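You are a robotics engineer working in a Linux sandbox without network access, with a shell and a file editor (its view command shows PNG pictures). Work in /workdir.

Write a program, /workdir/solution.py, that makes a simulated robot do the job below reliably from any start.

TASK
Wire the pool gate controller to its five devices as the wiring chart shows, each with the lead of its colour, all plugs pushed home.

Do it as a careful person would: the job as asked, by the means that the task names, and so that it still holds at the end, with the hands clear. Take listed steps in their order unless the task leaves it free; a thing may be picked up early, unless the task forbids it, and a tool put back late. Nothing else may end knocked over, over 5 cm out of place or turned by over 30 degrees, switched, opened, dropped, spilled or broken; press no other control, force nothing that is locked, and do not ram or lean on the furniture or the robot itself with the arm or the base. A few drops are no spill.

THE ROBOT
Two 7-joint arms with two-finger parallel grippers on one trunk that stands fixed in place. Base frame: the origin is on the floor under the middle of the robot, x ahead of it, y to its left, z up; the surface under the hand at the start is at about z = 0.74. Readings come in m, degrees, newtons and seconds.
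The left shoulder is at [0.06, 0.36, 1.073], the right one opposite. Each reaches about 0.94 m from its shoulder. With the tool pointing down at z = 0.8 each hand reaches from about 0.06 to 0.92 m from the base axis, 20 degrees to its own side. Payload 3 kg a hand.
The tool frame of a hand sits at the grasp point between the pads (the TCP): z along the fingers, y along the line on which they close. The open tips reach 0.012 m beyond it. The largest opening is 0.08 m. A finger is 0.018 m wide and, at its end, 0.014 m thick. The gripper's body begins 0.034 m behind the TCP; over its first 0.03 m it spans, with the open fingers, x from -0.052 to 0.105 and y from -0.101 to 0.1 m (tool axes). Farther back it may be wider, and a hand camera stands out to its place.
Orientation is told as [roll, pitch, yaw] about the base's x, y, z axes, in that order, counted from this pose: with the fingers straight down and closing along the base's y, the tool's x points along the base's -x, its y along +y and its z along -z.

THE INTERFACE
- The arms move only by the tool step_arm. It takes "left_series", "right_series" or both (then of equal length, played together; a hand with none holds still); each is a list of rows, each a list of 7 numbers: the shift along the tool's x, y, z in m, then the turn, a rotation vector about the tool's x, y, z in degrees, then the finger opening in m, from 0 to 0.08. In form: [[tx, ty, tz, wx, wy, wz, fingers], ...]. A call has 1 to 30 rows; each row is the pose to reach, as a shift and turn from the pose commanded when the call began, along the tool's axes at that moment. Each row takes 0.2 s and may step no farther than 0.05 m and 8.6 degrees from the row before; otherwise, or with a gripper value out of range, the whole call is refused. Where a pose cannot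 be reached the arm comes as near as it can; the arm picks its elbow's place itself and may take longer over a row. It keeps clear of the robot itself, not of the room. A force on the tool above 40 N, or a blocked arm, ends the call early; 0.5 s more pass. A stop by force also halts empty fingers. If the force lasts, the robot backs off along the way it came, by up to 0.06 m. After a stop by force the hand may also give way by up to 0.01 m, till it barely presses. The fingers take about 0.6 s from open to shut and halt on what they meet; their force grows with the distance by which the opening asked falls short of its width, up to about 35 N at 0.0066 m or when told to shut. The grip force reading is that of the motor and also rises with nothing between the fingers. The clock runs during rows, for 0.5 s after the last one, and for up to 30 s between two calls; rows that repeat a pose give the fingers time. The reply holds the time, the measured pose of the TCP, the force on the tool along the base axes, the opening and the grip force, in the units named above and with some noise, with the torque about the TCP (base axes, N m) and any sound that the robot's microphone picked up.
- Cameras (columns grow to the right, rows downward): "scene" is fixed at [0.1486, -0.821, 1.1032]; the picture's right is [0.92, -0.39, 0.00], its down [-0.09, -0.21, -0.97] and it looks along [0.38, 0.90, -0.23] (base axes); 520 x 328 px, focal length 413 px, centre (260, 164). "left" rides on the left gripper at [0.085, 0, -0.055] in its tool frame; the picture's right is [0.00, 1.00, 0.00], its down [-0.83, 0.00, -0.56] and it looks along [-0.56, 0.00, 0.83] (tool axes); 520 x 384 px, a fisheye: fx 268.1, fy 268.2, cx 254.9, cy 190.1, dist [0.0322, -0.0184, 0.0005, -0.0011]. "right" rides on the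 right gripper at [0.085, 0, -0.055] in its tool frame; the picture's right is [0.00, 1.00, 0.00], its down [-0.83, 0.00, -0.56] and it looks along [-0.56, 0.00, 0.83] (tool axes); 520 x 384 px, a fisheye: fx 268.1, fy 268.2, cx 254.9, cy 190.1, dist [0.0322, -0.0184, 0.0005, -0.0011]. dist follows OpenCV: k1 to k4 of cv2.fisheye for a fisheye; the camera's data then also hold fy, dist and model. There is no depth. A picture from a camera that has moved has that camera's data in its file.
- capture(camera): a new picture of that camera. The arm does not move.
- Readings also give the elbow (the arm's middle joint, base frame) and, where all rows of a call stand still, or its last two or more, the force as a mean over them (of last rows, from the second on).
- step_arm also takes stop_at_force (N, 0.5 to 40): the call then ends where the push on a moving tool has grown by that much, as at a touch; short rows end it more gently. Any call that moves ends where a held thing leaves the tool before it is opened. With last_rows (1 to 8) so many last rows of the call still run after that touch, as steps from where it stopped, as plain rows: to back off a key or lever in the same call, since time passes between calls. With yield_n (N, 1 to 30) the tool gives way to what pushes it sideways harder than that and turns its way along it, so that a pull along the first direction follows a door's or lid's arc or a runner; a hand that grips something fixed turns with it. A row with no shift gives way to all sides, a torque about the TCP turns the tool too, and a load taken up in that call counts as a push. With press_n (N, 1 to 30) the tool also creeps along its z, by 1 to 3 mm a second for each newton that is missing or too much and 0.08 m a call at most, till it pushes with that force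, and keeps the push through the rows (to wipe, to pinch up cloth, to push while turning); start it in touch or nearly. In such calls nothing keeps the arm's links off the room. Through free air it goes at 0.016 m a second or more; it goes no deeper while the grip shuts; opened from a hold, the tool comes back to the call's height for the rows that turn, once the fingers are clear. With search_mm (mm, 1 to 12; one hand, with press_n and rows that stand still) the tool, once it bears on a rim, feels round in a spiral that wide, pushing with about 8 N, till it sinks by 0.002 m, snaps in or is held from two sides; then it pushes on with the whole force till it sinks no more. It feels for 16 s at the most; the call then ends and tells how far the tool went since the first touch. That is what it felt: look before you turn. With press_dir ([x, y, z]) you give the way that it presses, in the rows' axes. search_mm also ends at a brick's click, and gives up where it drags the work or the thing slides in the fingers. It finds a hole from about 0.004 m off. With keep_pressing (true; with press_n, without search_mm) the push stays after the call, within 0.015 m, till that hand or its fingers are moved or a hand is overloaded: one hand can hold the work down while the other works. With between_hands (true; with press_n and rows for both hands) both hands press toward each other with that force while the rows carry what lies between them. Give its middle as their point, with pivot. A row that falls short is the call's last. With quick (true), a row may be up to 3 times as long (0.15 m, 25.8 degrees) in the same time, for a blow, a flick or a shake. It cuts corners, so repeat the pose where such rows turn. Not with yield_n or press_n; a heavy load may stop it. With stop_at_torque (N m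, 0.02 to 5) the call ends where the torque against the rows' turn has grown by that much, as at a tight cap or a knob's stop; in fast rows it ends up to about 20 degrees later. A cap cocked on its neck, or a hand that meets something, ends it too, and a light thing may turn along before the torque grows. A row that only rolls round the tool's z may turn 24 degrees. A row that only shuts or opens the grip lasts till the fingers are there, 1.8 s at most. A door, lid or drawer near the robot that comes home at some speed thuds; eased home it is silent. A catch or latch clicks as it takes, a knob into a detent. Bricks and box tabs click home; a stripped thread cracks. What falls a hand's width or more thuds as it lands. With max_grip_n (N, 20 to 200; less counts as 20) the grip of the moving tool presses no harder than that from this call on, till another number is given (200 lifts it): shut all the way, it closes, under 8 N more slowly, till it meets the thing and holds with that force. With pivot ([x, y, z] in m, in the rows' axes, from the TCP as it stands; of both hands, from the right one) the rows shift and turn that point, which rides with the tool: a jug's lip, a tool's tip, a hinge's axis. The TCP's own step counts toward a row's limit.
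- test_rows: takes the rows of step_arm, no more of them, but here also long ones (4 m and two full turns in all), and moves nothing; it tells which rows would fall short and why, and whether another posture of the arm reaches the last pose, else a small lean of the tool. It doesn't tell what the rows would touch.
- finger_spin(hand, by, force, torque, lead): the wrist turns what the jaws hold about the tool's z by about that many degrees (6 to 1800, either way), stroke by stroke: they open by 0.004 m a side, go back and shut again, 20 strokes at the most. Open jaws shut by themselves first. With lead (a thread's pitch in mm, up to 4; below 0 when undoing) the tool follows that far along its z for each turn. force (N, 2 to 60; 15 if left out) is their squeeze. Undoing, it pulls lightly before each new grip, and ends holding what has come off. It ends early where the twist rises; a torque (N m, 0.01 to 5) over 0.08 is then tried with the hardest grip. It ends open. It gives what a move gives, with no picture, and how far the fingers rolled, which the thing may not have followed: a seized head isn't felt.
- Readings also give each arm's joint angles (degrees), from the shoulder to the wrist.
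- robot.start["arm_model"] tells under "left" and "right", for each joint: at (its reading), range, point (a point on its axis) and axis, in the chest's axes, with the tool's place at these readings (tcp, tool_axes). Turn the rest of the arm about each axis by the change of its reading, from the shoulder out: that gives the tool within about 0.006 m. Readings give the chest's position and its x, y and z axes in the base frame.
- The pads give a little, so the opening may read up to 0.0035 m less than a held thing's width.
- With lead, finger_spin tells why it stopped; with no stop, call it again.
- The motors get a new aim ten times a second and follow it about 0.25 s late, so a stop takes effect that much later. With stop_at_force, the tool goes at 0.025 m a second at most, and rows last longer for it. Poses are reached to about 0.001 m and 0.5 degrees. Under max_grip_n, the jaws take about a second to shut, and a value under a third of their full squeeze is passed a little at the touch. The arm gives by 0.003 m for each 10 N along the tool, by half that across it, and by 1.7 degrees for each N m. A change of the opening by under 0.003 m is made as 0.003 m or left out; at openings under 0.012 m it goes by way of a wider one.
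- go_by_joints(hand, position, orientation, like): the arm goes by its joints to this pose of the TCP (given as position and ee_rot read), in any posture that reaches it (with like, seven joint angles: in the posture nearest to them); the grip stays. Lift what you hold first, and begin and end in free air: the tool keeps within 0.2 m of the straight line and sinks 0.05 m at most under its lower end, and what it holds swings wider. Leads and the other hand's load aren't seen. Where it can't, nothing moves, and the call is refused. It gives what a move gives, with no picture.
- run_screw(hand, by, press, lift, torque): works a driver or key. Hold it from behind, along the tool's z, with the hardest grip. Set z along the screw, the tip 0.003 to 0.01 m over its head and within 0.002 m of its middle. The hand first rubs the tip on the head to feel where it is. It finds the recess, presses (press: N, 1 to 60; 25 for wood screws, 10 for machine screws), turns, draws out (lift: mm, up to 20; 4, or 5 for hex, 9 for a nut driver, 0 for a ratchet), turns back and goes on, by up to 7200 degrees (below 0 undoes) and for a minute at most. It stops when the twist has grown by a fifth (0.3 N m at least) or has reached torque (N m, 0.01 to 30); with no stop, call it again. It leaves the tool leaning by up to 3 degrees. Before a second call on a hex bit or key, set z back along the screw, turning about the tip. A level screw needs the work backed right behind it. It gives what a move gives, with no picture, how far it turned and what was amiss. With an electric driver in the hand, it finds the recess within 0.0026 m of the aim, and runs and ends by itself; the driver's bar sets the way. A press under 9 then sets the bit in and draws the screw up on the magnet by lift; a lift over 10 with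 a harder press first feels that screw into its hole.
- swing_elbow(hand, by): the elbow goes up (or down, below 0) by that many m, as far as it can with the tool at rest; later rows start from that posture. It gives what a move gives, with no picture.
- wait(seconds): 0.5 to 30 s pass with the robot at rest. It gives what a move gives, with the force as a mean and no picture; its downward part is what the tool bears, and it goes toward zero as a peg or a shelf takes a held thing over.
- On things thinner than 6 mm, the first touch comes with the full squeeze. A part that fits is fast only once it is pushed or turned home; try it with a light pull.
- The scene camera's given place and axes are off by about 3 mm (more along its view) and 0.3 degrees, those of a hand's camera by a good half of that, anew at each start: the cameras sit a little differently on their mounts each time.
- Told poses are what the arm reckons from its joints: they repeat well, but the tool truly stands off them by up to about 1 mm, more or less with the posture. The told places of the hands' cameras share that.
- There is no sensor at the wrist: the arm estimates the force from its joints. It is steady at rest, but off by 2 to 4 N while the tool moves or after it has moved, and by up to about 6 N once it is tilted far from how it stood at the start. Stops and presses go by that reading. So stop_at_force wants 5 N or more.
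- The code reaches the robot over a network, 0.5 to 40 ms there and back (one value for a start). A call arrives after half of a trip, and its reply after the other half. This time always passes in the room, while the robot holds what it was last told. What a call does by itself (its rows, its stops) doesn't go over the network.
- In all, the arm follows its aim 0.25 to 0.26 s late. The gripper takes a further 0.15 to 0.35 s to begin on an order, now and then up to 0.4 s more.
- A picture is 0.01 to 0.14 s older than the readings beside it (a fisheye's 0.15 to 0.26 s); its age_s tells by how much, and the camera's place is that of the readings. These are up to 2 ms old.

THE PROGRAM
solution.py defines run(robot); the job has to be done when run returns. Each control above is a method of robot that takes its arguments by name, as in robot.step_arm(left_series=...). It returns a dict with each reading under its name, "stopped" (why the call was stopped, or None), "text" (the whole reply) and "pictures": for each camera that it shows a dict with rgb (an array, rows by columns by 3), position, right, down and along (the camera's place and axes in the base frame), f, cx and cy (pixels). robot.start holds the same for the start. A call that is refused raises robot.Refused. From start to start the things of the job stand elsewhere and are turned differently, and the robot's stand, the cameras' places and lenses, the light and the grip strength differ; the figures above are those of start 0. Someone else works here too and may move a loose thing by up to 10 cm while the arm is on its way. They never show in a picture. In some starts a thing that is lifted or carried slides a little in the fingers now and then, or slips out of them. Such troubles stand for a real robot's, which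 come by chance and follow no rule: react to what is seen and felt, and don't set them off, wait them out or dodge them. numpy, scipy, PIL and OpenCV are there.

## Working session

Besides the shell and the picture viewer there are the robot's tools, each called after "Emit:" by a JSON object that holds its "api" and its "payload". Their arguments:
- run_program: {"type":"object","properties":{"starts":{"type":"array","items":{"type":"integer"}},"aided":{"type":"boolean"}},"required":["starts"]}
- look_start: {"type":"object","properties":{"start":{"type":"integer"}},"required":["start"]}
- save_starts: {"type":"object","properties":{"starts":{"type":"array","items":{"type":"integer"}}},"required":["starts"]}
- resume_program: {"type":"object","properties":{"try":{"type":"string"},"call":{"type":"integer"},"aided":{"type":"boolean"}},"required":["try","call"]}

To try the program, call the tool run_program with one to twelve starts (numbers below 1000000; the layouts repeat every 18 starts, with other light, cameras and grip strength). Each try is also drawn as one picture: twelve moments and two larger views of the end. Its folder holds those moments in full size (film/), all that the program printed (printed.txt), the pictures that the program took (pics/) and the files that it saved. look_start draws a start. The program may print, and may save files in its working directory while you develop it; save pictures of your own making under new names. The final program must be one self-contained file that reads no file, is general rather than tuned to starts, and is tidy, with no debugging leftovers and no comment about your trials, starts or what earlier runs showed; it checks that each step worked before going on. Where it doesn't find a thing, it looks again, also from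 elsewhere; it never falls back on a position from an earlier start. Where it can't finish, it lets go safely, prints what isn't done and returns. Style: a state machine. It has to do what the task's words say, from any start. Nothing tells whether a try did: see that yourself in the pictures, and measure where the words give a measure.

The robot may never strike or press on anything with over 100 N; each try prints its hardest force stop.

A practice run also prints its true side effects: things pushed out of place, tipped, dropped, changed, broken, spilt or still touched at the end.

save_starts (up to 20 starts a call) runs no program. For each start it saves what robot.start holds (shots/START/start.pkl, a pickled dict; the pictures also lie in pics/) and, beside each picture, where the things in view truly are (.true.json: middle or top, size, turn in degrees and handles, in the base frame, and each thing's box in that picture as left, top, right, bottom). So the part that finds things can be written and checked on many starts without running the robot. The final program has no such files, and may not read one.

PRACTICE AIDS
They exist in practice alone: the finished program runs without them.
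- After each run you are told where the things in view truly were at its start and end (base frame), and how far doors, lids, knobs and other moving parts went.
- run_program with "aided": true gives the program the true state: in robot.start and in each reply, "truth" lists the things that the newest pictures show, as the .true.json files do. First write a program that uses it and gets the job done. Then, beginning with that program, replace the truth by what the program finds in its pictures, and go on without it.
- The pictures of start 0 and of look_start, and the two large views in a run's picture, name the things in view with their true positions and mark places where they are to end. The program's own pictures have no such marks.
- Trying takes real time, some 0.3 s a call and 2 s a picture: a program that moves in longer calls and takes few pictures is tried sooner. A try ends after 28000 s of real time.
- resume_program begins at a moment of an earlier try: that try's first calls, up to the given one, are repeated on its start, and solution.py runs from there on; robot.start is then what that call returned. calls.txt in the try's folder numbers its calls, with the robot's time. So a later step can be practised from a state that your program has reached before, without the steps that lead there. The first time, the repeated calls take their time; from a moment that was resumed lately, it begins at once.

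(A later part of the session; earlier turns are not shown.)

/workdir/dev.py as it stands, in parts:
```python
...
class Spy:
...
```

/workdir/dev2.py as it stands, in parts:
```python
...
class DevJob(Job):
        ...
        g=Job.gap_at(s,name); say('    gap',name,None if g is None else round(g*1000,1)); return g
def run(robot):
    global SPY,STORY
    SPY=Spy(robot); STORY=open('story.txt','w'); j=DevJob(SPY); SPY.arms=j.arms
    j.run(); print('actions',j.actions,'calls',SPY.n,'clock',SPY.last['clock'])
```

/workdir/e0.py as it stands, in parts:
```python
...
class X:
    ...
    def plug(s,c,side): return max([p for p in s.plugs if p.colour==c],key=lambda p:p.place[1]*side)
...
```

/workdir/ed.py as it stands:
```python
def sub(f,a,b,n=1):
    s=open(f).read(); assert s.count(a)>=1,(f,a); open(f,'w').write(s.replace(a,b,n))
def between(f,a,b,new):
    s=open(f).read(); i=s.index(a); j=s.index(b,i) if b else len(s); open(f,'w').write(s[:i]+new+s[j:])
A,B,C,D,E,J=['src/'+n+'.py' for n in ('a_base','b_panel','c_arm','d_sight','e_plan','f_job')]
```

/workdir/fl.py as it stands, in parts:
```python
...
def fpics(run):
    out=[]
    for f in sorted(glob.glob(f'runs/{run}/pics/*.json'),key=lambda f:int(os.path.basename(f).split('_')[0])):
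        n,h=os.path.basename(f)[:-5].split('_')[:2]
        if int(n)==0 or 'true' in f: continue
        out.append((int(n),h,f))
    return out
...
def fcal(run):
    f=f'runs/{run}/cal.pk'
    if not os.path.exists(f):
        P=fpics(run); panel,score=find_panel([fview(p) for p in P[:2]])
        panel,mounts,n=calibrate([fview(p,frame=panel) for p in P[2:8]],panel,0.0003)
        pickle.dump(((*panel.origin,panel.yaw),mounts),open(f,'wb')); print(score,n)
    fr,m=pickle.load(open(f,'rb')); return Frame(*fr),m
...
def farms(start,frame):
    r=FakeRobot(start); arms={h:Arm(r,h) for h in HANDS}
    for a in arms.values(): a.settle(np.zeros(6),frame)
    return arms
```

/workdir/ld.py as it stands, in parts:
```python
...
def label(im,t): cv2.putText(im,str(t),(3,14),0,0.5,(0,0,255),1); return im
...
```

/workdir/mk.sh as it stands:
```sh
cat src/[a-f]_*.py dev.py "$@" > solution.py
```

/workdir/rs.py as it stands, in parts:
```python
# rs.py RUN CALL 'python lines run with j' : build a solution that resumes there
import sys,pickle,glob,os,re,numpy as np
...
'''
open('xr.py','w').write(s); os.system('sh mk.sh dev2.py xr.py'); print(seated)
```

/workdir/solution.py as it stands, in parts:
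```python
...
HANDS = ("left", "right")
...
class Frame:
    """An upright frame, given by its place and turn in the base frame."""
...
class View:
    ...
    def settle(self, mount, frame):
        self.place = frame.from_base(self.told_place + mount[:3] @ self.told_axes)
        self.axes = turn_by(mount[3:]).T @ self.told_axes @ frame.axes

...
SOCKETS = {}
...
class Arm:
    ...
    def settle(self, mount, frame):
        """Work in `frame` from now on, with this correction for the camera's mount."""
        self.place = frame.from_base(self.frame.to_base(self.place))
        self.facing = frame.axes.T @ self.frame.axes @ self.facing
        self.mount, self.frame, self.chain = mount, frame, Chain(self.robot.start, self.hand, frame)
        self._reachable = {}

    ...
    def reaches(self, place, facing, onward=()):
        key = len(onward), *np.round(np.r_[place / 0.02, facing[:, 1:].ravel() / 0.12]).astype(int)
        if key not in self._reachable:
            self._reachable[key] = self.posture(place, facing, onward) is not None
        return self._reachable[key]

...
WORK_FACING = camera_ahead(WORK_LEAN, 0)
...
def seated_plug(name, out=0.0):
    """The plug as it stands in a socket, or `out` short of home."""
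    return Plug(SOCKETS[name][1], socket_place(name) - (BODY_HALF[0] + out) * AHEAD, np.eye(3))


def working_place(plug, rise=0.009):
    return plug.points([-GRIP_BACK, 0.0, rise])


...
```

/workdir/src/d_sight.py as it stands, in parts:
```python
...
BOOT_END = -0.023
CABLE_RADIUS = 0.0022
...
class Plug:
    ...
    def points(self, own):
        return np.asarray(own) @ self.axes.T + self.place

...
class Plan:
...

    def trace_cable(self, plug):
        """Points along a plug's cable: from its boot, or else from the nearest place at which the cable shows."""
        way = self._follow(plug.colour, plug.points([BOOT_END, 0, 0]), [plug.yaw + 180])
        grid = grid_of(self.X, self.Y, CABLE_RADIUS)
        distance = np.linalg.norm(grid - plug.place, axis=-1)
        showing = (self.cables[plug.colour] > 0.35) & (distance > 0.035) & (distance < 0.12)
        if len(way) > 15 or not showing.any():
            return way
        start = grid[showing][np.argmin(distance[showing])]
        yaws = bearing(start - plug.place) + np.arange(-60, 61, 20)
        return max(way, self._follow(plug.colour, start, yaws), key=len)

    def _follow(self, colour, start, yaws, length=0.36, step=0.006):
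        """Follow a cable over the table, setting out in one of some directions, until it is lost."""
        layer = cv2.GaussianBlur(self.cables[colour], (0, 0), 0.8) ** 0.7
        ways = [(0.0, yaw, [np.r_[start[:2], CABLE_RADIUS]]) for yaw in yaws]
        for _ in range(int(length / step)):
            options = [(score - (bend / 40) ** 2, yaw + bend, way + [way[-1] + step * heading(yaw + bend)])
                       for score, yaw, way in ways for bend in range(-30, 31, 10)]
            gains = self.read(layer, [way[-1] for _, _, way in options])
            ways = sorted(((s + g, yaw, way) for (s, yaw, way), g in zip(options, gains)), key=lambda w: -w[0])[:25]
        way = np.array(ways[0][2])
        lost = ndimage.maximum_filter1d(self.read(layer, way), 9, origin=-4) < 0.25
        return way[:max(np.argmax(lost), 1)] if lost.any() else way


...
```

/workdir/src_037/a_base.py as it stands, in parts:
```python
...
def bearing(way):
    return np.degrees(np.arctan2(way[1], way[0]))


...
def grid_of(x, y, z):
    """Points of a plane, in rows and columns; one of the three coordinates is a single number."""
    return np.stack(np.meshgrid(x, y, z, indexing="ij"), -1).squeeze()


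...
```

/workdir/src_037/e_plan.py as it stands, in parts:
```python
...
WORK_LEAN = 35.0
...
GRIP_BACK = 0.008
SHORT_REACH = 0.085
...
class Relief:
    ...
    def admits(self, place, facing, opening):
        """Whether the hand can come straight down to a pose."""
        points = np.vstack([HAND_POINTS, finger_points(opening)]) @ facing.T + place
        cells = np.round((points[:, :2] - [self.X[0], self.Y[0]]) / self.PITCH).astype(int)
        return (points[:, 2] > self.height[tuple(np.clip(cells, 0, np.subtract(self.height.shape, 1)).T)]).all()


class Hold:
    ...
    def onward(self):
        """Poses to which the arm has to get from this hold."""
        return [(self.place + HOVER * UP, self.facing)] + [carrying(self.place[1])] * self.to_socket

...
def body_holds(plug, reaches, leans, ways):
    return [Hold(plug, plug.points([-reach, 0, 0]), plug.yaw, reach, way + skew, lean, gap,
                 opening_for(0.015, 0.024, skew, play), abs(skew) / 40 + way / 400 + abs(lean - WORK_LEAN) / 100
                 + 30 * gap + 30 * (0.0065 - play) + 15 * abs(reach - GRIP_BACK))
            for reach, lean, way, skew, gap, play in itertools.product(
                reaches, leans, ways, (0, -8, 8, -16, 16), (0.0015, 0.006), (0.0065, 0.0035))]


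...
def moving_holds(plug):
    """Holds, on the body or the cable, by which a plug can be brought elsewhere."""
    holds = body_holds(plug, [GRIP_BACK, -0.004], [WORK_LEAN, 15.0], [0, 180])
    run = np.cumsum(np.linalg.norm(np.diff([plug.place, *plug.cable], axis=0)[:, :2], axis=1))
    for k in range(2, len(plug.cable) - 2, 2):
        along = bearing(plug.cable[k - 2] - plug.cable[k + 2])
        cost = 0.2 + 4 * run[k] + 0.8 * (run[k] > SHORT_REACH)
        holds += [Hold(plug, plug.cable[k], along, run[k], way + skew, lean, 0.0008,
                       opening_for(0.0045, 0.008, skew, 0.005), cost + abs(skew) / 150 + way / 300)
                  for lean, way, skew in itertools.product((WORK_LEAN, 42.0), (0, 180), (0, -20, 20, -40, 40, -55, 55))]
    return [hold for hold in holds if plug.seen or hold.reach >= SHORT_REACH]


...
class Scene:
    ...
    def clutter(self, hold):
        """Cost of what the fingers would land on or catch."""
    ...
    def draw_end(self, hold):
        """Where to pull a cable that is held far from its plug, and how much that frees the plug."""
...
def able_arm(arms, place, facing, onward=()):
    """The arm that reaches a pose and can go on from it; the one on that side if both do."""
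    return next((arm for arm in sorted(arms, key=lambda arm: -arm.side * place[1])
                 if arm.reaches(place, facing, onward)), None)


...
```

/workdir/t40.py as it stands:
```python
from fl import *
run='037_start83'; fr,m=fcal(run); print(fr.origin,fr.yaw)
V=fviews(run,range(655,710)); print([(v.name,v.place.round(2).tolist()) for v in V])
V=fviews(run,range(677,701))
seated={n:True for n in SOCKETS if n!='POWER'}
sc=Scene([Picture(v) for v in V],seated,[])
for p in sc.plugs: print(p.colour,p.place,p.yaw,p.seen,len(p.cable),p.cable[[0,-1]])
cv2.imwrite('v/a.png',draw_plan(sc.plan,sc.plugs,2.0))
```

View /workdir/v/a.png

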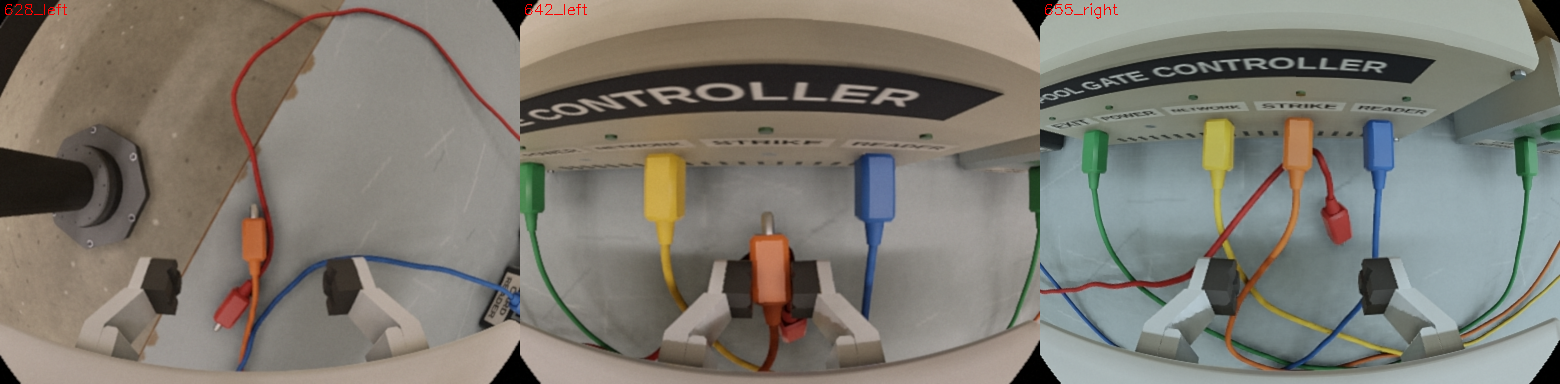

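```bash
cd /workdir; python - <<'EOF'
from ed import *
between(D,'    def trace_cable(self, plug):','    def _follow','''    def trace_cable(self, plug):
        """Points along a plug's cable: from its boot, or else from the nearest place at which much of it shows."""
        way = self._follow(plug.colour, plug.points([BOOT_END, 0, 0]), [plug.yaw + 180])
        grid = grid_of(self.X, self.Y, CABLE_RADIUS)
        distance = np.linalg.norm(grid - plug.place, axis=-1)
        for nearest, furthest in ((0.035, 0.12), (0.09, 0.16), (0.16, 0.3)):
            showing = (self.cables[plug.colour] > 0.35) & (distance > nearest) & (distance < furthest)
            if len(way) <= 15 and showing.any():
                start = grid[showing][np.argmin(distance[showing])]
                yaws = bearing(start - plug.place) + np.arange(-60, 61, 20)
                way = max(way, self._follow(plug.colour, start, yaws), key=len)
        return way

''')
sub(E,"holds = body_holds(plug, [GRIP_BACK, -0.004], [WORK_LEAN, 15.0], [0, 180])","holds = body_holds(plug, [GRIP_BACK, -0.004], [WORK_LEAN, 15.0, 42.0], [0, 180])")
EOF
cat >> t40.py <<'E'
arms=farms(11,fr); p=sc.plugs[0]
H=moving_holds(p); R=[]
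for h in H:
    if sc.relief.admits(h.place,h.facing,h.opening):
        c=h.cost+sc.clutter(h)+(3*np.clip(1-sc.draw_end(h)[1]/0.04,0,1) if h.reach>=SHORT_REACH else 0)
        R.append((c,h))
R.sort(key=lambda r:r[0]); seen=set()
for c,h in R:
    k=round(h.reach,3)
    if k in seen: continue
    a=able_arm(arms.values(),h.place,h.facing,h.onward())
    if not a: continue
    seen.add(k); print(round(c,2),h.place.round(3),k,h.yaw,h.lean,h.gap,h.opening,a.hand,[np.round(x,3) for x in sc.draw_end(h)])
E
python t40.py
```

```text
[0.80365492 0.09998502 0.7399407 ] -0.043700385664824655
[(655, [-0.04, -0.04, 0.19]), (658, [-0.2, 0.35, 0.27]), (663, [-0.2, -0.0, 0.27]), (668, [-0.2, -0.35, 0.27]), (671, [-0.2, 0.35, 0.27]), (677, [-0.2, -0.0, 0.27]), (681, [-0.2, -0.35, 0.27]), (684, [-0.2, 0.09, 0.22]), (687, [-0.2, 0.23, 0.22]), (690, [-0.2, 0.45, 0.22]), (694, [-0.2, -0.09, 0.22]), (697, [-0.2, -0.23, 0.22]), (700, [-0.2, -0.45, 0.22]), (706, [-0.04, 0.33, 0.2]), (709, [-0.04, 0.21, 0.19])]
red [-0.05629736 -0.07139651  0.01086598] -162.00942980950794 True 61 [[-0.066       0.018       0.0022    ]
 [-0.05508208  0.33846662  0.0022    ]]
2.17 [-0.109  0.116  0.016] 0.198 -34 35.0 0.0008 0.023 left [array([-0.215,  0.276,  0.051]), np.float64(0.1)]
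2.81 [-0.133  0.209  0.016] 0.294 -66 35.0 0.0008 0.018 left [array([-0.155,  0.389,  0.051]), np.float64(0.061)]
3.0 [-0.134  0.221  0.016] 0.306 -79 35.0 0.0008 0.018 left [array([-0.155,  0.341,  0.051]), np.float64(0.056)]
3.16 [-0.112  0.128  0.016] 0.21 -94 35.0 0.0008 0.018 left [array([-0.215,  0.288,  0.051]), np.float64(0.1)]
4.06 [-0.122  0.163  0.016] 0.246 -54 42.0 0.0008 0.018 left [array([-0.215,  0.343,  0.051]), np.float64(0.093)]
4.13 [-0.105  0.105  0.016] 0.186 -74 35.0 0.0008 0.014 left [array([-0.215,  0.265,  0.051]), np.float64(0.1)]
4.28 [-0.13   0.232  0.016] 0.318 -91 35.0 0.0008 0.018 left [array([-0.135,  0.352,  0.051]), np.float64(0.052)]
4.58 [-0.132  0.197  0.016] 0.282 81 35.0 0.0008 0.018 left [array([-0.175,  0.377,  0.051]), np.float64(0.066)]
4.62 [-0.102  0.093  0.016] 0.174 -71 35.0 0.0008 0.014 left [array([-0.215,  0.253,  0.051]), np.float64(0.099)]
4.69 [-0.088  0.06   0.016] 0.138 -49 42.0 0.0008 0.018 left [array([-0.215,  0.2  ,  0.051]), np.float64(0.1)]
4.72 [-0.078  0.038  0.016] 0.114 -24 35.0 0.0008 0.023 left [array([-0.195,  0.178,  0.051]), np.float64(0.1)]
4.75 [-0.119  0.151  0.016] 0.234 -34 35.0 0.0008 0.023 left [array([-0.215,  0.331,  0.051]), np.float64(0.098)]
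4.77 [-0.084  0.049  0.016] 0.126 -26 35.0 0.0008 0.023 left [array([-0.215,  0.189,  0.051]), np.float64(0.1)]
4.84 [-0.129  0.186  0.016] 0.27 -54 35.0 0.0008 0.018 left [array([-0.175,  0.366,  0.051]), np.float64(0.073)]
4.87 [-0.115  0.14   0.016] 0.222 -94 35.0 0.0008 0.018 left [array([-0.215,  0.32 ,  0.051]), np.float64(0.098)]
5.31 [-0.073  0.028  0.016] 0.102 -19 42.0 0.0008 0.023 left [array([-0.195,  0.168,  0.051]), np.float64(0.1)]
5.45 [-0.125  0.243  0.016] 0.33 -94 35.0 0.0008 0.018 left [array([-0.115,  0.363,  0.051]), np.float64(0.046)]
5.51 [-0.125  0.174  0.016] 0.258 -54 35.0 0.0008 0.018 left [array([-0.195,  0.354,  0.051]), np.float64(0.085)]
5.52 [-0.12   0.254  0.016] 0.342 -99 35.0 0.0008 0.018 left [array([-0.115,  0.354,  0.051]), np.float64(0.04)]
6.11 [-0.098  0.082  0.016] 0.162 -46 35.0 0.0008 0.018 left [array([-0.195,  0.242,  0.051]), np.float64(0.1)]
6.17 [-0.092  0.072  0.016] 0.15 -46 35.0 0.0008 0.018 left [array([-0.215,  0.212,  0.051]), np.float64(0.1)]
8.9 [-0.113  0.264  0.016] 0.354 36 42.0 0.0008 0.018 left [array([-0.115,  0.344,  0.051]), np.float64(0.003)]
9.2 [-0.107  0.274  0.016] 0.366 39 42.0 0.0008 0.018 left [array([-0.115,  0.354,  0.051]), np.float64(-0.037)]
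9.38 [-0.101  0.285  0.016] 0.378 24 35.0 0.0008 0.023 left [array([-0.115,  0.345,  0.051]), np.float64(-0.079)]
9.48 [-0.096  0.296  0.016] 0.39 21 35.0 0.0008 0.023 left [array([-0.115,  0.356,  0.051]), np.float64(-0.12)]
9.57 [-0.074  0.324  0.016] 0.426 1 35.0 0.0008 0.023 left [array([-0.115,  0.364,  0.051]), np.float64(-0.25)]
9.58 [-0.089  0.306  0.016] 0.402 16 35.0 0.0008 0.023 left [array([-0.115,  0.346,  0.051]), np.float64(-0.164)]
9.71 [-0.083  0.316  0.016] 0.414 11 35.0 0.0008 0.023 left [array([-0.115,  0.356,  0.051]), np.float64(-0.206)]
```

```bash
cd /workdir; python - <<'EOF'
from ed import *
sub(E,"[WORK_LEAN, 15.0, 42.0], [0, 180])","[WORK_LEAN, 15.0], [0, 180])")
EOF
cat > rs2.py <<'E'
# rs2.py RUN 'loose socket names, comma separated' ['python lines']
from fl import *
run=sys.argv[1]; fr,m=fcal(run); loose=sys.argv[2].split(',')
cal={h:[m[h].tolist(),[*map(float,fr.origin),float(fr.yaw)]] for h in HANDS}
seated={n:True for n in SOCKETS if n not in loose}
s=f'''
def run(robot):
    global SPY,STORY
    SPY=Spy(robot); STORY=open('story.txt','w'); j=DevJob(SPY); SPY.arms=j.arms; cal={cal!r}
    for h,a in j.arms.items(): a.settle(np.array(cal[h][0]),Frame(*cal[h][1]))
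    for name in SOCKETS: j.servers[name]=[arm for arm in j.arms.values() if all(arm.reaches(working_place(seated_plug(name, out)), WORK_FACING) for out in (-0.01, 0.06))]
    j.seated={seated!r}; j.locate=j.survey
    {(sys.argv[3] if len(sys.argv)>3 else 'pass').replace(chr(10),chr(10)+'    ')}
    j.run(); print('actions',j.actions,'calls',SPY.n,'clock',SPY.last['clock'])
'''
open('xr.py','w').write(s); os.system('sh mk.sh dev2.py xr.py')
E
python rs2.py 037_start83 POWER "j.arm=j.arms['right']"; tail -8 solution.py | cut -c1-200
```

```text
def run(robot):
    global SPY,STORY
    SPY=Spy(robot); STORY=open('story.txt','w'); j=DevJob(SPY); SPY.arms=j.arms; cal={'left': [[0.0016050088022117725, 0.0006601701526536676, -0.00203930473813963, -0.024337831381473527, 0.06576235356
    for h,a in j.arms.items(): a.settle(np.array(cal[h][0]),Frame(*cal[h][1]))
    for name in SOCKETS: j.servers[name]=[arm for arm in j.arms.values() if all(arm.reaches(working_place(seated_plug(name, out)), WORK_FACING) for out in (-0.01, 0.06))]
    j.seated={'exit button': True, 'EXIT': True, 'power supply': True, 'network box': True, 'NETWORK': True, 'gate strike': True, 'STRIKE': True, 'card reader': True, 'READER': True}; j.locate=j.surve
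    j.arm=j.arms['right']
    j.run(); print('actions',j.actions,'calls',SPY.n,'clock',SPY.last['clock'])
```

Emit:
{"api": "resume_program", "payload": {"try": "037_start83", "call": 600}}

```text
start 83: the program ran to its end; ended at 1172 s after 99 calls; force stops 1, the hardest at 40 N; side effects: none; picture: runs/038_start83/film.png
truly, at the start (base frame, m): blue gate lead middle [0.755, 0.175, 0.743]; blue plug middle [0.751, 0.463, 0.747], turned 1.0 degrees; blue plug middle [0.758, -0.112, 0.747], turned -179.0 degrees; red gate lead middle [0.725, 0.0, 0.743]; red plug middle [0.723, 0.286, 0.747], turned 1.0 degrees; red plug middle [0.728, -0.285, 0.747], turned -179.0 degrees; green gate lead middle [0.662, -0.013, 0.743]; green plug middle [0.677, 0.274, 0.747], turned -2.0 degrees; green plug middle [0.649, -0.301, 0.747], turned 177.0 degrees; orange gate lead middle [0.687, 0.224, 0.743]; orange plug middle [0.663, 0.508, 0.747], turned 5.0 degrees; orange plug middle [0.71, -0.061, 0.747], turned -175.0 degrees; yellow gate lead middle [0.621, 0.114, 0.743]; yellow plug middle [0.634, 0.401, 0.747], turned -3.0 degrees; yellow plug middle [0.607, -0.173, 0.747], turned 177.0 degrees
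truly, at the end (base frame, m): blue gate lead middle [0.663, 0.156, 0.759]; blue plug middle [0.792, 0.315, 0.79], turned -90.0 degrees; blue plug middle [0.792, 0.01, 0.79], turned -90.0 degrees; red gate lead middle [0.669, 0.303, 0.761]; red plug middle [0.791, 0.435, 0.79], turned -90.0 degrees; red plug middle [0.79, 0.145, 0.791], turned -179.0 degrees; green gate lead middle [0.67, 0.022, 0.758]; green plug middle [0.793, 0.19, 0.79], turned -90.0 degrees; green plug middle [0.793, -0.11, 0.79], turned -90.0 degrees; orange gate lead middle [0.671, -0.032, 0.761]; orange plug middle [0.791, 0.056, 0.79], turned -92.0 degrees; orange plug middle [0.79, -0.195, 0.789], turned -90.0 degrees; yellow gate lead middle [0.687, -0.071, 0.762]; yellow plug middle [0.792, 0.1, 0.79], turned -91.0 degrees; yellow plug middle [0.792, -0.275, 0.79], turned -90.0 degrees
All ten plugs are home.
actions 2 calls 99 clock 1171.6
```

```bash
cd /workdir; cat src/[a-f]_*.py > solution.py; awk 'length>120' solution.py; diff -r src_037 src; rm -rf src_039; cp -r src src_039; md5sum solution.py; python - <<'E'
from fl import *
P=fpics('037_start77')[-10:]
im=[label(cv2.imread(p[2][:-5]+'.png')[60:260,130:390].copy(),p[0]) for p in P]
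cv2.imwrite('v/a.png',np.vstack([np.hstack(im[:5]),np.hstack(im[5:])]))
E
```

```text
diff -r src_037/d_sight.py src/d_sight.py
229c229
<         """Points along a plug's cable: from its boot, or else from the nearest place at which the cable shows."""
---
>         """Points along a plug's cable: from its boot, or else from the nearest place at which much of it shows."""
233,238c233,239
<         showing = (self.cables[plug.colour] > 0.35) & (distance > 0.035) & (distance < 0.12)
<         if len(way) > 15 or not showing.any():
<             return way
<         start = grid[showing][np.argmin(distance[showing])]
<         yaws = bearing(start - plug.place) + np.arange(-60, 61, 20)
<         return max(way, self._follow(plug.colour, start, yaws), key=len)
---
>         for nearest, furthest in ((0.035, 0.12), (0.09, 0.16), (0.16, 0.3)):
>             showing = (self.cables[plug.colour] > 0.35) & (distance > nearest) & (distance < furthest)
>             if len(way) <= 15 and showing.any():
>                 start = grid[showing][np.argmin(distance[showing])]
>                 yaws = bearing(start - plug.place) + np.arange(-60, 61, 20)
>                 way = max(way, self._follow(plug.colour, start, yaws), key=len)
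>         return way
396eb19114b6f332bf47352a7f2a6876  solution.py
```

View /workdir/v/a.png

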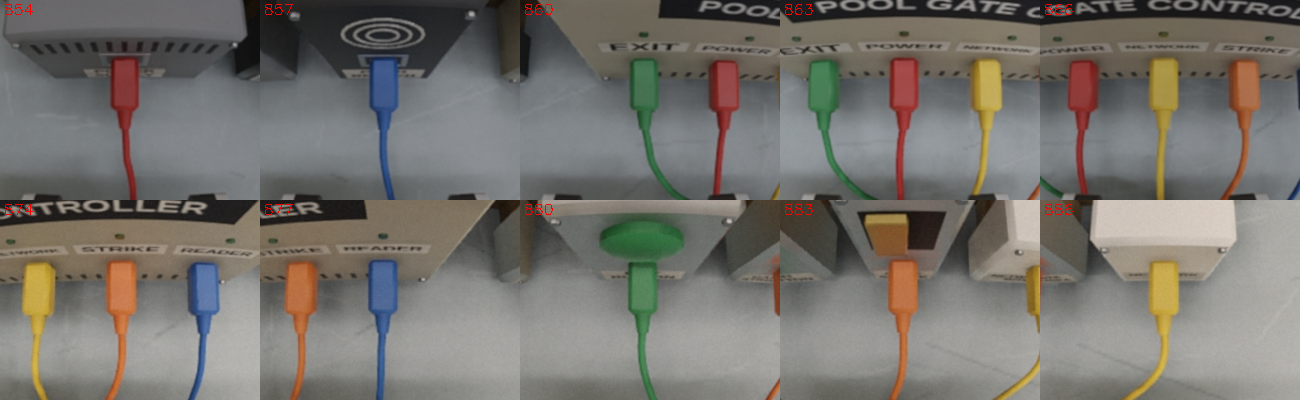

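Emit:
{"api": "run_program", "payload": {"starts": [92,95,96,97,100,101,102,104,105,107,108,117]}}

```text
start 92: the program ran to its end; ended at 1840 s after 1117 calls; force stops 0; side effects: none; picture: runs/039_start92/film.png
truly, at the start (base frame, m): blue gate lead middle [0.681, 0.042, 0.743]; blue plug middle [0.679, 0.33, 0.747], turned 0.0 degrees; blue plug middle [0.682, -0.245, 0.747], turned -180.0 degrees; red gate lead middle [0.639, -0.074, 0.743]; red plug middle [0.63, 0.212, 0.747], turned 2.0 degrees; red plug middle [0.649, -0.36, 0.747], turned -178.0 degrees; green gate lead middle [0.491, -0.079, 0.743]; green plug middle [0.467, 0.208, 0.747], turned 5.0 degrees; green plug middle [0.516, -0.366, 0.747], turned -175.0 degrees; orange gate lead middle [0.579, -0.032, 0.743]; orange plug middle [0.586, 0.254, 0.747], turned -1.0 degrees; orange plug middle [0.572, -0.318, 0.747], turned 179.0 degrees; yellow gate lead middle [0.511, 0.088, 0.743]; yellow plug middle [0.528, 0.375, 0.747], turned -4.0 degrees; yellow plug middle [0.479, -0.197, 0.748], turned 169.0 degrees
truly, at the end (base frame, m): blue gate lead middle [0.567, 0.053, 0.769]; blue plug middle [0.692, 0.215, 0.79], turned 90.0 degrees; blue plug middle [0.692, -0.09, 0.79], turned 90.0 degrees; red gate lead middle [0.576, 0.22, 0.763]; red plug middle [0.691, 0.045, 0.79], turned -92.0 degrees; red plug middle [0.691, 0.335, 0.79], turned -93.0 degrees; green gate lead middle [0.573, -0.095, 0.761]; green plug middle [0.693, 0.09, 0.79], turned -90.0 degrees; green plug middle [0.693, -0.21, 0.79], turned -90.0 degrees; orange gate lead middle [0.57, -0.141, 0.758]; orange plug middle [0.69, -0.044, 0.79], turned -92.0 degrees; orange plug middle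 [0.691, -0.295, 0.79], turned -90.0 degrees; yellow gate lead middle [0.583, -0.166, 0.764]; yellow plug middle [0.692, 0.0, 0.791], turned -90.0 degrees; yellow plug middle [0.692, -0.374, 0.79], turned -92.0 degrees
lay: the lead did not come along
grasp: the jaws closed on nothing
grasp: the jaws closed on nothing
grasp: the jaws closed on nothing
grasp: the jaws closed on nothing
All ten plugs are home.

start 95: the program ran to its end; ended at 1738 s after 1077 calls; force stops 1, the hardest at 40 N; side effects: none; picture: runs/039_start95/film.png
truly, at the start (base frame, m): blue gate lead middle [0.458, 0.105, 0.743]; blue plug middle [0.456, 0.393, 0.747], turned 0.0 degrees; blue plug middle [0.46, -0.182, 0.747], turned -180.0 degrees; red gate lead middle [0.547, -0.028, 0.743]; red plug middle [0.572, 0.256, 0.747], turned -6.0 degrees; red plug middle [0.511, -0.31, 0.747], turned 174.0 degrees; green gate lead middle [0.397, -0.022, 0.744]; green plug middle [0.411, 0.264, 0.749], turned -8.0 degrees; green plug middle [0.397, -0.31, 0.747], turned 179.0 degrees; orange gate lead middle [0.534, 0.12, 0.743]; orange plug middle [0.516, 0.405, 0.747], turned 3.0 degrees; orange plug middle [0.559, -0.165, 0.748], turned -177.0 degrees; yellow gate lead middle [0.401, 0.115, 0.743]; yellow plug middle [0.38, 0.401, 0.747], turned 5.0 degrees; yellow plug middle [0.422, -0.17, 0.747], turned -174.0 degrees
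truly, at the end (base frame, m): blue gate lead middle [0.494, 0.163, 0.763]; blue plug middle [0.592, 0.266, 0.79], turned -90.0 degrees; blue plug middle [0.592, -0.04, 0.79], turned -90.0 degrees; red gate lead middle [0.498, 0.209, 0.763]; red plug middle [0.591, 0.385, 0.79], turned -90.0 degrees; red plug middle [0.59, 0.095, 0.791], turned -89.0 degrees; green gate lead middle [0.521, 0.02, 0.769]; green plug middle [0.593, 0.14, 0.79], turned -90.0 degrees; green plug middle [0.593, -0.16, 0.79], turned -90.0 degrees; orange gate lead middle [0.524, -0.053, 0.766]; orange plug middle [0.591, 0.006, 0.79], turned -91.0 degrees; orange plug middle [0.591, -0.245, 0.79], turned -90.0 degrees; yellow gate lead middle [0.495, -0.109, 0.76]; yellow plug middle [0.592, 0.05, 0.79], turned -90.0 degrees; yellow plug middle [0.593, -0.324, 0.79], turned -90.0 degrees
grasp: the jaws closed on nothing
grasp: the jaws closed on nothing
grasp: the jaws closed on nothing
stretch: the plug did not come along
carry: the plug did not come along
All ten plugs are home.

start 96: the program ran to its end; ended at 1807 s after 1077 calls; force stops 1, the hardest at 52 N; side effects: none; picture: runs/039_start96/film.png
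truly, at the start (base frame, m): blue gate lead middle [0.551, 0.268, 0.746]; blue plug middle [0.577, 0.552, 0.747], turned 33.0 degrees; blue plug middle [0.566, -0.018, 0.747], turned -177.0 degrees; red gate lead middle [0.605, 0.161, 0.743]; red plug middle [0.602, 0.444, 0.747], turned 5.0 degrees; red plug middle [0.583, -0.119, 0.747], turned -179.0 degrees; green gate lead middle [0.425, 0.219, 0.743]; green plug middle [0.437, 0.507, 0.747], turned -2.0 degrees; green plug middle [0.414, -0.069, 0.747], turned 178.0 degrees; orange gate lead middle [0.56, 0.187, 0.745]; orange plug middle [0.472, 0.336, 0.747], turned 100.0 degrees; orange plug middle [0.638, -0.021, 0.748], turned -136.0 degrees; yellow gate lead middle [0.52, 0.152, 0.744]; yellow plug middle [0.584, 0.427, 0.747], turned -11.0 degrees; yellow plug middle [0.475, -0.127, 0.747], turned 173.0 degrees
truly, at the end (base frame, m): blue gate lead middle [0.543, 0.176, 0.768]; blue plug middle [0.642, 0.365, 0.79], turned 90.0 degrees; blue plug middle [0.642, 0.06, 0.79], turned 90.0 degrees; red gate lead middle [0.519, 0.352, 0.759]; red plug middle [0.641, 0.485, 0.79], turned -90.0 degrees; red plug middle [0.641, 0.195, 0.79], turned -90.0 degrees; green gate lead middle [0.538, 0.05, 0.769]; green plug middle [0.643, 0.24, 0.79], turned -90.0 degrees; green plug middle [0.643, -0.06, 0.79], turned -90.0 degrees; orange gate lead middle [0.538, 0.035, 0.761]; orange plug middle [0.641, 0.105, 0.79], turned -26.0 degrees; orange plug middle [0.64, -0.145, 0.79], turned -91.0 degrees; yellow gate lead middle [0.536, -0.019, 0.758]; yellow plug middle [0.642, 0.15, 0.79], turned -90.0 degrees; yellow plug middle [0.642, -0.225, 0.79], turned -90.0 degrees
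grasp: the jaws closed on more than the lead
All ten plugs are home.

start 97: the program ran to its end; ended at 1669 s after 1051 calls; force stops 0; side effects: none; picture: runs/039_start97/film.png
truly, at the start (base frame, m): blue gate lead middle [0.599, 0.211, 0.743]; blue plug middle [0.639, 0.496, 0.747], turned -12.0 degrees; blue plug middle [0.559, -0.074, 0.747], turned 169.0 degrees; red gate lead middle [0.643, 0.105, 0.743]; red plug middle [0.636, 0.391, 0.747], turned 2.0 degrees; red plug middle [0.651, -0.18, 0.747], turned -178.0 degrees; green gate lead middle [0.497, 0.068, 0.743]; green plug middle [0.471, 0.355, 0.747], turned 5.0 degrees; green plug middle [0.524, -0.219, 0.747], turned -175.0 degrees; orange gate lead middle [0.575, 0.133, 0.743]; orange plug middle [0.584, 0.418, 0.747], turned -2.0 degrees; orange plug middle [0.566, -0.152, 0.747], turned 175.0 degrees; yellow gate lead middle [0.547, 0.269, 0.743]; yellow plug middle [0.579, 0.555, 0.747], turned -6.0 degrees; yellow plug middle [0.515, -0.016, 0.747], turned 174.0 degrees
truly, at the end (base frame, m): blue gate lead middle [0.578, 0.212, 0.758]; blue plug middle [0.692, 0.365, 0.791], turned -90.0 degrees; blue plug middle [0.692, 0.061, 0.79], turned -92.0 degrees; red gate lead middle [0.595, 0.283, 0.766]; red plug middle [0.691, 0.485, 0.79], turned -90.0 degrees; red plug middle [0.691, 0.195, 0.79], turned -90.0 degrees; green gate lead middle [0.584, 0.134, 0.763]; green plug middle [0.693, 0.24, 0.79], turned -90.0 degrees; green plug middle [0.693, -0.06, 0.79], turned -90.0 degrees; orange gate lead middle [0.57, 0.027, 0.764]; orange plug middle [0.69, 0.105, 0.79], turned 174.0 degrees; orange plug middle [0.691, -0.145, 0.791], turned 168.0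 degrees; yellow gate lead middle [0.609, -0.009, 0.763]; yellow plug middle [0.692, 0.15, 0.79], turned -90.0 degrees; yellow plug middle [0.692, -0.225, 0.79], turned -90.0 degrees
grasp: the jaws closed on nothing
grasp: the jaws closed on nothing
grasp: the lead did not come up
grasp: the lead did not come up
take: the plug is not where it seemed to be
All ten plugs are home.

start 100: the program ran to its end; ended at 912 s after 556 calls; force stops 0; side effects: none; picture: runs/039_start100/film.png
truly, at the start (base frame, m): blue gate lead middle [0.503, 0.146, 0.743]; blue plug middle [0.503, 0.433, 0.747], turned 0.0 degrees; blue plug middle [0.481, -0.14, 0.747], turned 169.0 degrees; red gate lead middle [0.55, 0.036, 0.743]; red plug middle [0.581, 0.319, 0.747], turned -3.0 degrees; red plug middle [0.507, -0.245, 0.747], turned 173.0 degrees; green gate lead middle [0.429, 0.007, 0.743]; green plug middle [0.434, 0.295, 0.747], turned -1.0 degrees; green plug middle [0.427, -0.281, 0.747], turned 179.0 degrees; orange gate lead middle [0.544, 0.171, 0.744]; orange plug middle [0.55, 0.453, 0.747], turned 1.0 degrees; orange plug middle [0.565, -0.108, 0.748], turned -173.0 degrees; yellow gate lead middle [0.448, 0.123, 0.743]; yellow plug middle [0.44, 0.411, 0.747], turned 2.0 degrees; yellow plug middle [0.456, -0.164, 0.747], turned -178.0 degrees
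truly, at the end (base frame, m): blue gate lead middle [0.517, 0.112, 0.761]; blue plug middle [0.642, 0.265, 0.79], turned -91.0 degrees; blue plug middle [0.642, -0.04, 0.79], turned -90.0 degrees; red gate lead middle [0.508, 0.239, 0.761]; red plug middle [0.64, 0.385, 0.791], turned 0.0 degrees; red plug middle [0.641, 0.095, 0.79], turned -73.0 degrees; green gate lead middle [0.52, -0.009, 0.759]; green plug middle [0.643, 0.14, 0.79], turned -90.0 degrees; green plug middle [0.643, -0.16, 0.79], turned -90.0 degrees; orange gate lead middle [0.519, -0.093, 0.762]; orange plug middle [0.641, 0.005, 0.79], turned -90.0 degrees; orange plug middle [0.641, -0.245, 0.79], turned -90.0 degrees; yellow gate lead middle [0.525, -0.134, 0.762]; yellow plug middle [0.642, 0.05, 0.79], turned -90.0 degrees; yellow plug middle [0.642, -0.325, 0.79], turned -90.0 degrees
All ten plugs are home.

start 101: the program ran to its end; ended at 2484 s after 1521 calls; force stops 0; side effects: none; picture: runs/039_start101/film.png
truly, at the start (base frame, m): blue gate lead middle [0.755, 0.175, 0.743]; blue plug middle [0.751, 0.463, 0.747], turned 1.0 degrees; blue plug middle [0.758, -0.112, 0.747], turned -179.0 degrees; red gate lead middle [0.725, 0.0, 0.743]; red plug middle [0.723, 0.286, 0.747], turned 1.0 degrees; red plug middle [0.728, -0.285, 0.747], turned -179.0 degrees; green gate lead middle [0.662, -0.013, 0.743]; green plug middle [0.676, 0.274, 0.747], turned -2.0 degrees; green plug middle [0.649, -0.301, 0.747], turned 177.0 degrees; orange gate lead middle [0.687, 0.224, 0.743]; orange plug middle [0.662, 0.508, 0.747], turned 5.0 degrees; orange plug middle [0.71, -0.061, 0.747], turned -175.0 degrees; yellow gate lead middle [0.621, 0.114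, 0.743]; yellow plug middle [0.633, 0.401, 0.747], turned -3.0 degrees; yellow plug middle [0.607, -0.173, 0.747], turned 177.0 degrees
truly, at the end (base frame, m): blue gate lead middle [0.718, 0.162, 0.778]; blue plug middle [0.792, 0.315, 0.79], turned -90.0 degrees; blue plug middle [0.792, 0.01, 0.789], turned 91.0 degrees; red gate lead middle [0.678, 0.311, 0.759]; red plug middle [0.79, 0.435, 0.791], turned -90.0 degrees; red plug middle [0.791, 0.145, 0.79], turned 78.0 degrees; green gate lead middle [0.682, 0.051, 0.757]; green plug middle [0.793, 0.19, 0.79], turned -90.0 degrees; green plug middle [0.793, -0.11, 0.79], turned -90.0 degrees; orange gate lead middle [0.701, 0.004, 0.763]; orange plug middle [0.79, 0.056, 0.79], turned -91.0 degrees; orange plug middle [0.791, -0.195, 0.79], turned -90.0 degrees; yellow gate lead middle [0.715, -0.063, 0.77]; yellow plug middle [0.792, 0.101, 0.79], turned -91.0 degrees; yellow plug middle [0.793, -0.274, 0.79], turned -90.0 degrees
grasp: the jaws closed on more than the lead
carry: the plug did not come along
grasp: the jaws closed on more than the lead
grasp: the jaws closed on more than the lead
grasp: the jaws closed on more than the lead
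All ten plugs are home.

start 102: the program ran to its end; ended at 967 s after 580 calls; force stops 0; side effects: none; picture: runs/039_start102/film.png
truly, at the start (base frame, m): blue gate lead middle [0.507, 0.017, 0.743]; blue plug middle [0.507, 0.304, 0.747], turned 0.0 degrees; blue plug middle [0.507, -0.271, 0.747], turned -180.0 degrees; red gate lead middle [0.612, -0.01, 0.743]; red plug middle [0.593, 0.275, 0.747], turned 0.0 degrees; red plug middle [0.632, -0.295, 0.747], turned -176.0 degrees; green gate lead middle [0.466, -0.066, 0.744]; green plug middle [0.446, 0.219, 0.747], turned 4.0 degrees; green plug middle [0.475, -0.353, 0.747], turned -178.0 degrees; orange gate lead middle [0.586, -0.13, 0.743]; orange plug middle [0.632, 0.15, 0.748], turned -23.0 degrees; orange plug middle [0.57, -0.415, 0.747], turned 177.0 degrees; yellow gate lead middle [0.476, 0.088, 0.744]; yellow plug middle [0.483, 0.375, 0.747], turned -2.0 degrees; yellow plug middle [0.447, -0.192, 0.748], turned 160.0 degrees
truly, at the end (base frame, m): blue gate lead middle [0.517, 0.003, 0.758]; blue plug middle [0.642, 0.165, 0.79], turned -90.0 degrees; blue plug middle [0.642, -0.14, 0.79], turned -90.0 degrees; red gate lead middle [0.521, 0.148, 0.761]; red plug middle [0.64, 0.285, 0.79], turned -90.0 degrees; red plug middle [0.641, -0.005, 0.791], turned -90.0 degrees; green gate lead middle [0.535, -0.089, 0.759]; green plug middle [0.643, 0.04, 0.79], turned -90.0 degrees; green plug middle [0.643, -0.26, 0.79], turned -90.0 degrees; orange gate lead middle [0.515, -0.205, 0.758]; orange plug middle [0.641, -0.095, 0.79], turned -91.0 degrees; orange plug middle [0.641, -0.345, 0.79], turned -90.0 degrees; yellow gate lead middle [0.552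, -0.209, 0.771]; yellow plug middle [0.642, -0.05, 0.79], turned -90.0 degrees; yellow plug middle [0.643, -0.424, 0.79], turned -91.0 degrees
All ten plugs are home.

start 104: the program ran to its end; ended at 1100 s after 661 calls; force stops 1, the hardest at 52 N; side effects: none; picture: runs/039_start104/film.png
truly, at the start (base frame, m): blue gate lead middle [0.554, 0.143, 0.743]; blue plug middle [0.53, 0.429, 0.747], turned 1.0 degrees; blue plug middle [0.584, -0.143, 0.747], turned -175.0 degrees; red gate lead middle [0.522, -0.068, 0.743]; red plug middle [0.567, 0.208, 0.747], turned -22.0 degrees; red plug middle [0.503, -0.352, 0.747], turned 175.0 degrees; green gate lead middle [0.382, -0.081, 0.743]; green plug middle [0.37, 0.207, 0.747], turned 3.0 degrees; green plug middle [0.396, -0.368, 0.747], turned -177.0 degrees; orange gate lead middle [0.541, 0.032, 0.745]; orange plug middle [0.568, 0.311, 0.747], turned -12.0 degrees; orange plug middle [0.496, -0.247, 0.747], turned 172.0 degrees; yellow gate lead middle [0.398, 0.02, 0.743]; yellow plug middle [0.387, 0.307, 0.747], turned 2.0 degrees; yellow plug middle [0.407, -0.268, 0.747], turned -178.0 degrees
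truly, at the end (base frame, m): blue gate lead middle [0.488, 0.072, 0.761]; blue plug middle [0.592, 0.215, 0.79], turned -90.0 degrees; blue plug middle [0.593, -0.09, 0.79], turned -90.0 degrees; red gate lead middle [0.466, 0.205, 0.759]; red plug middle [0.591, 0.045, 0.79], turned -90.0 degrees; green gate lead middle [0.463, -0.068, 0.759]; green plug middle [0.593, 0.09, 0.79], turned -90.0 degrees; green plug middle [0.593, -0.21, 0.79], turned -90.0 degrees; orange gate lead middle [0.499, -0.1, 0.761]; orange plug middle [0.591, -0.045, 0.79], turned -90.0 degrees; orange plug middle [0.59, -0.294, 0.79], turned -94.0 degrees; yellow gate lead middle [0.476, -0.186, 0.761]; yellow plug middle [0.592, 0.0, 0.79], turned -90.0 degrees; yellow plug middle [0.593, -0.375, 0.79], turned -90.0 degrees
aim: the plug has slipped out
All ten plugs are home.

start 105: the program ran to its end; ended at 1614 s after 911 calls; force stops 0; side effects: none; picture: runs/039_start105/film.png
truly, at the start (base frame, m): blue gate lead middle [0.598, 0.113, 0.743]; blue plug middle [0.638, 0.397, 0.748], turned -17.0 degrees; blue plug middle [0.575, -0.174, 0.747], turned 175.0 degrees; red gate lead middle [0.682, 0.084, 0.743]; red plug middle [0.713, 0.368, 0.747], turned -6.0 degrees; red plug middle [0.651, -0.2, 0.747], turned 174.0 degrees; green gate lead middle [0.536, 0.128, 0.743]; green plug middle [0.547, 0.416, 0.747], turned -2.0 degrees; green plug middle [0.527, -0.16, 0.747], turned 178.0 degrees; orange gate lead middle [0.617, 0.22, 0.743]; orange plug middle [0.61, 0.505, 0.747], turned -1.0 degrees; orange plug middle [0.625, -0.066, 0.747], turned -179.0 degrees; yellow gate lead middle [0.654, 0.283, 0.743]; yellow plug middle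 [0.65, 0.571, 0.747], turned 1.0 degrees; yellow plug middle [0.657, -0.004, 0.747], turned -179.0 degrees
truly, at the end (base frame, m): blue gate lead middle [0.622, 0.192, 0.756]; blue plug middle [0.742, 0.365, 0.79], turned -90.0 degrees; blue plug middle [0.742, 0.059, 0.79], turned -88.0 degrees; red gate lead middle [0.659, 0.279, 0.774]; red plug middle [0.741, 0.485, 0.79], turned -89.0 degrees; red plug middle [0.74, 0.195, 0.79], turned 7.0 degrees; green gate lead middle [0.641, 0.125, 0.767]; green plug middle [0.743, 0.24, 0.79], turned -91.0 degrees; green plug middle [0.743, -0.06, 0.79], turned -90.0 degrees; orange gate lead middle [0.614, -0.052, 0.764]; orange plug middle [0.741, 0.105, 0.79], turned 68.0 degrees; orange plug middle [0.741, -0.145, 0.79], turned -90.0 degrees; yellow gate lead middle [0.658, -0.003, 0.763]; yellow plug middle [0.742, 0.15, 0.791], turned -89.0 degrees; yellow plug middle [0.742, -0.225, 0.79], turned -91.0 degrees
lay: no free spot for the plug
lay: the lead did not come along
All ten plugs are home.

start 107: the program ran to its end; ended at 1963 s after 1199 calls; force stops 1, the hardest at 176 N; side effects: none; picture: runs/039_start107/film.png
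truly, at the start (base frame, m): blue gate lead middle [0.483, 0.046, 0.743]; blue plug middle [0.493, 0.323, 0.747], turned -24.0 degrees; blue plug middle [0.505, -0.237, 0.747], turned 180.0 degrees; red gate lead middle [0.633, 0.127, 0.743]; red plug middle [0.642, 0.413, 0.747], turned -2.0 degrees; red plug middle [0.626, -0.158, 0.747], turned 178.0 degrees; green gate lead middle [0.416, -0.012, 0.743]; green plug middle [0.425, 0.276, 0.747], turned -2.0 degrees; green plug middle [0.408, -0.3, 0.747], turned 178.0 degrees; orange gate lead middle [0.564, 0.14, 0.743]; orange plug middle [0.599, 0.423, 0.747], turned -7.0 degrees; orange plug middle [0.528, -0.144, 0.747], turned 173.0 degrees; yellow gate lead middle [0.494, 0.197, 0.744]; yellow plug middle [0.521, 0.482, 0.747], turned -5.0 degrees; yellow plug middle [0.485, -0.088, 0.747], turned 180.0 degrees
truly, at the end (base frame, m): blue gate lead middle [0.513, 0.128, 0.759]; blue plug middle [0.642, 0.265, 0.79], turned -90.0 degrees; blue plug middle [0.642, -0.04, 0.791], turned -90.0 degrees; red gate lead middle [0.524, 0.26, 0.76]; red plug middle [0.64, 0.385, 0.791], turned -7.0 degrees; red plug middle [0.64, 0.095, 0.791], turned 146.0 degrees; green gate lead middle [0.536, 0.015, 0.758]; green plug middle [0.643, 0.14, 0.79], turned -90.0 degrees; green plug middle [0.643, -0.16, 0.79], turned -90.0 degrees; orange gate lead middle [0.505, -0.124, 0.763]; orange plug middle [0.641, 0.005, 0.79], turned -6.0 degrees; orange plug middle [0.641, -0.245, 0.79], turned -89.0 degrees; yellow gate lead middle [0.542, -0.118, 0.759]; yellow plug middle [0.642, 0.05, 0.79], turned -90.0 degrees; yellow plug middle [0.642, -0.325, 0.791], turned -90.0 degrees
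grasp: the lead did not come up
grasp: the jaws closed on nothing
lay: the lead did not come along
All ten plugs are home.

start 108: the program ran to its end; ended at 1847 s after 1085 calls; force stops 2, the hardest at 47 N; side effects: none; picture: runs/039_start108/film.png
truly, at the start (base frame, m): blue gate lead middle [0.571, 0.082, 0.743]; blue plug middle [0.593, 0.368, 0.747], turned -5.0 degrees; blue plug middle [0.548, -0.203, 0.748], turned 178.0 degrees; red gate lead middle [0.504, 0.004, 0.744]; red plug middle [0.542, 0.286, 0.747], turned -7.0 degrees; red plug middle [0.487, -0.28, 0.747], turned 170.0 degrees; green gate lead middle [0.377, 0.017, 0.743]; green plug middle [0.356, 0.304, 0.747], turned 4.0 degrees; green plug middle [0.399, -0.271, 0.747], turned -176.0 degrees; orange gate lead middle [0.53, 0.013, 0.743]; orange plug middle [0.455, 0.285, 0.747], turned 24.0 degrees; orange plug middle [0.567, -0.268, 0.747], turned -174.0 degrees; yellow gate lead middle [0.529, 0.202, 0.744]; yellow plug middle [0.464, 0.479, 0.747], turned 16.0 degrees; yellow plug middle [0.587, -0.074, 0.747], turned 178.0 degrees
truly, at the end (base frame, m): blue gate lead middle [0.521, 0.092, 0.766]; blue plug middle [0.592, 0.265, 0.79], turned -89.0 degrees; blue plug middle [0.592, -0.04, 0.79], turned 90.0 degrees; red gate lead middle [0.473, 0.251, 0.757]; red plug middle [0.591, 0.096, 0.79], turned -91.0 degrees; green gate lead middle [0.464, -0.01, 0.762]; green plug middle [0.593, 0.14, 0.79], turned -90.0 degrees; green plug middle [0.593, -0.16, 0.79], turned -90.0 degrees; orange gate lead middle [0.528, -0.039, 0.77]; orange plug middle [0.59, 0.005, 0.791], turned -90.0 degrees; orange plug middle [0.591, -0.244, 0.79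], turned -93.0 degrees; yellow gate lead middle [0.502, -0.134, 0.758]; yellow plug middle [0.592, 0.05, 0.79], turned -89.0 degrees; yellow plug middle [0.593, -0.325, 0.79], turned -90.0 degrees
carry: the plug did not come along
All ten plugs are home.

start 117: the program ran to its end; ended at 1150 s after 712 calls; force stops 1, the hardest at 41 N; side effects: none; picture: runs/039_start117/film.png
truly, at the start (base frame, m): blue gate lead middle [0.609, 0.024, 0.744]; blue plug middle [0.586, 0.31, 0.747], turned -5.0 degrees; blue plug middle [0.639, -0.262, 0.747], turned -175.0 degrees; red gate lead middle [0.68, -0.075, 0.743]; red plug middle [0.646, 0.209, 0.748], turned 18.0 degrees; red plug middle [0.684, -0.36, 0.747], turned 179.0 degrees; green gate lead middle [0.529, -0.025, 0.743]; green plug middle [0.531, 0.263, 0.747], turned 0.0 degrees; green plug middle [0.527, -0.313, 0.747], turned 180.0 degrees; orange gate lead middle [0.688, 0.213, 0.743]; orange plug middle [0.735, 0.494, 0.747], turned -10.0 degrees; orange plug middle [0.668, -0.07, 0.747], turned -177.0 degrees; yellow gate lead middle [0.596, 0.11, 0.743]; yellow plug middle [0.616, 0.396, 0.747], turned -3.0 degrees; yellow plug middle [0.574, -0.176, 0.747], turned 176.0 degrees
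truly, at the end (base frame, m): blue gate lead middle [0.641, 0.091, 0.762]; blue plug middle [0.742, 0.265, 0.79], turned -90.0 degrees; blue plug middle [0.742, -0.039, 0.79], turned -92.0 degrees; red gate lead middle [0.634, 0.264, 0.759]; red plug middle [0.741, 0.385, 0.79], turned 147.0 degrees; red plug middle [0.741, 0.095, 0.79], turned 90.0 degrees; green gate lead middle [0.621, -0.031, 0.76]; green plug middle [0.743, 0.14, 0.79], turned -90.0 degrees; green plug middle [0.743, -0.16, 0.79], turned -90.0 degrees; orange gate lead middle [0.636, -0.072, 0.763]; orange plug middle [0.741, 0.005, 0.79], turned -90.0 degrees; orange plug middle [0.74, -0.244, 0.79], turned -92.0 degrees; yellow gate lead middle [0.647, -0.104, 0.762]; yellow plug middle [0.742, 0.05, 0.79], turned -91.0 degrees; yellow plug middle [0.742, -0.325, 0.791], turned -90.0 degrees
grasp: the lead did not come up
grasp: the jaws closed on nothing
All ten plugs are home.
```

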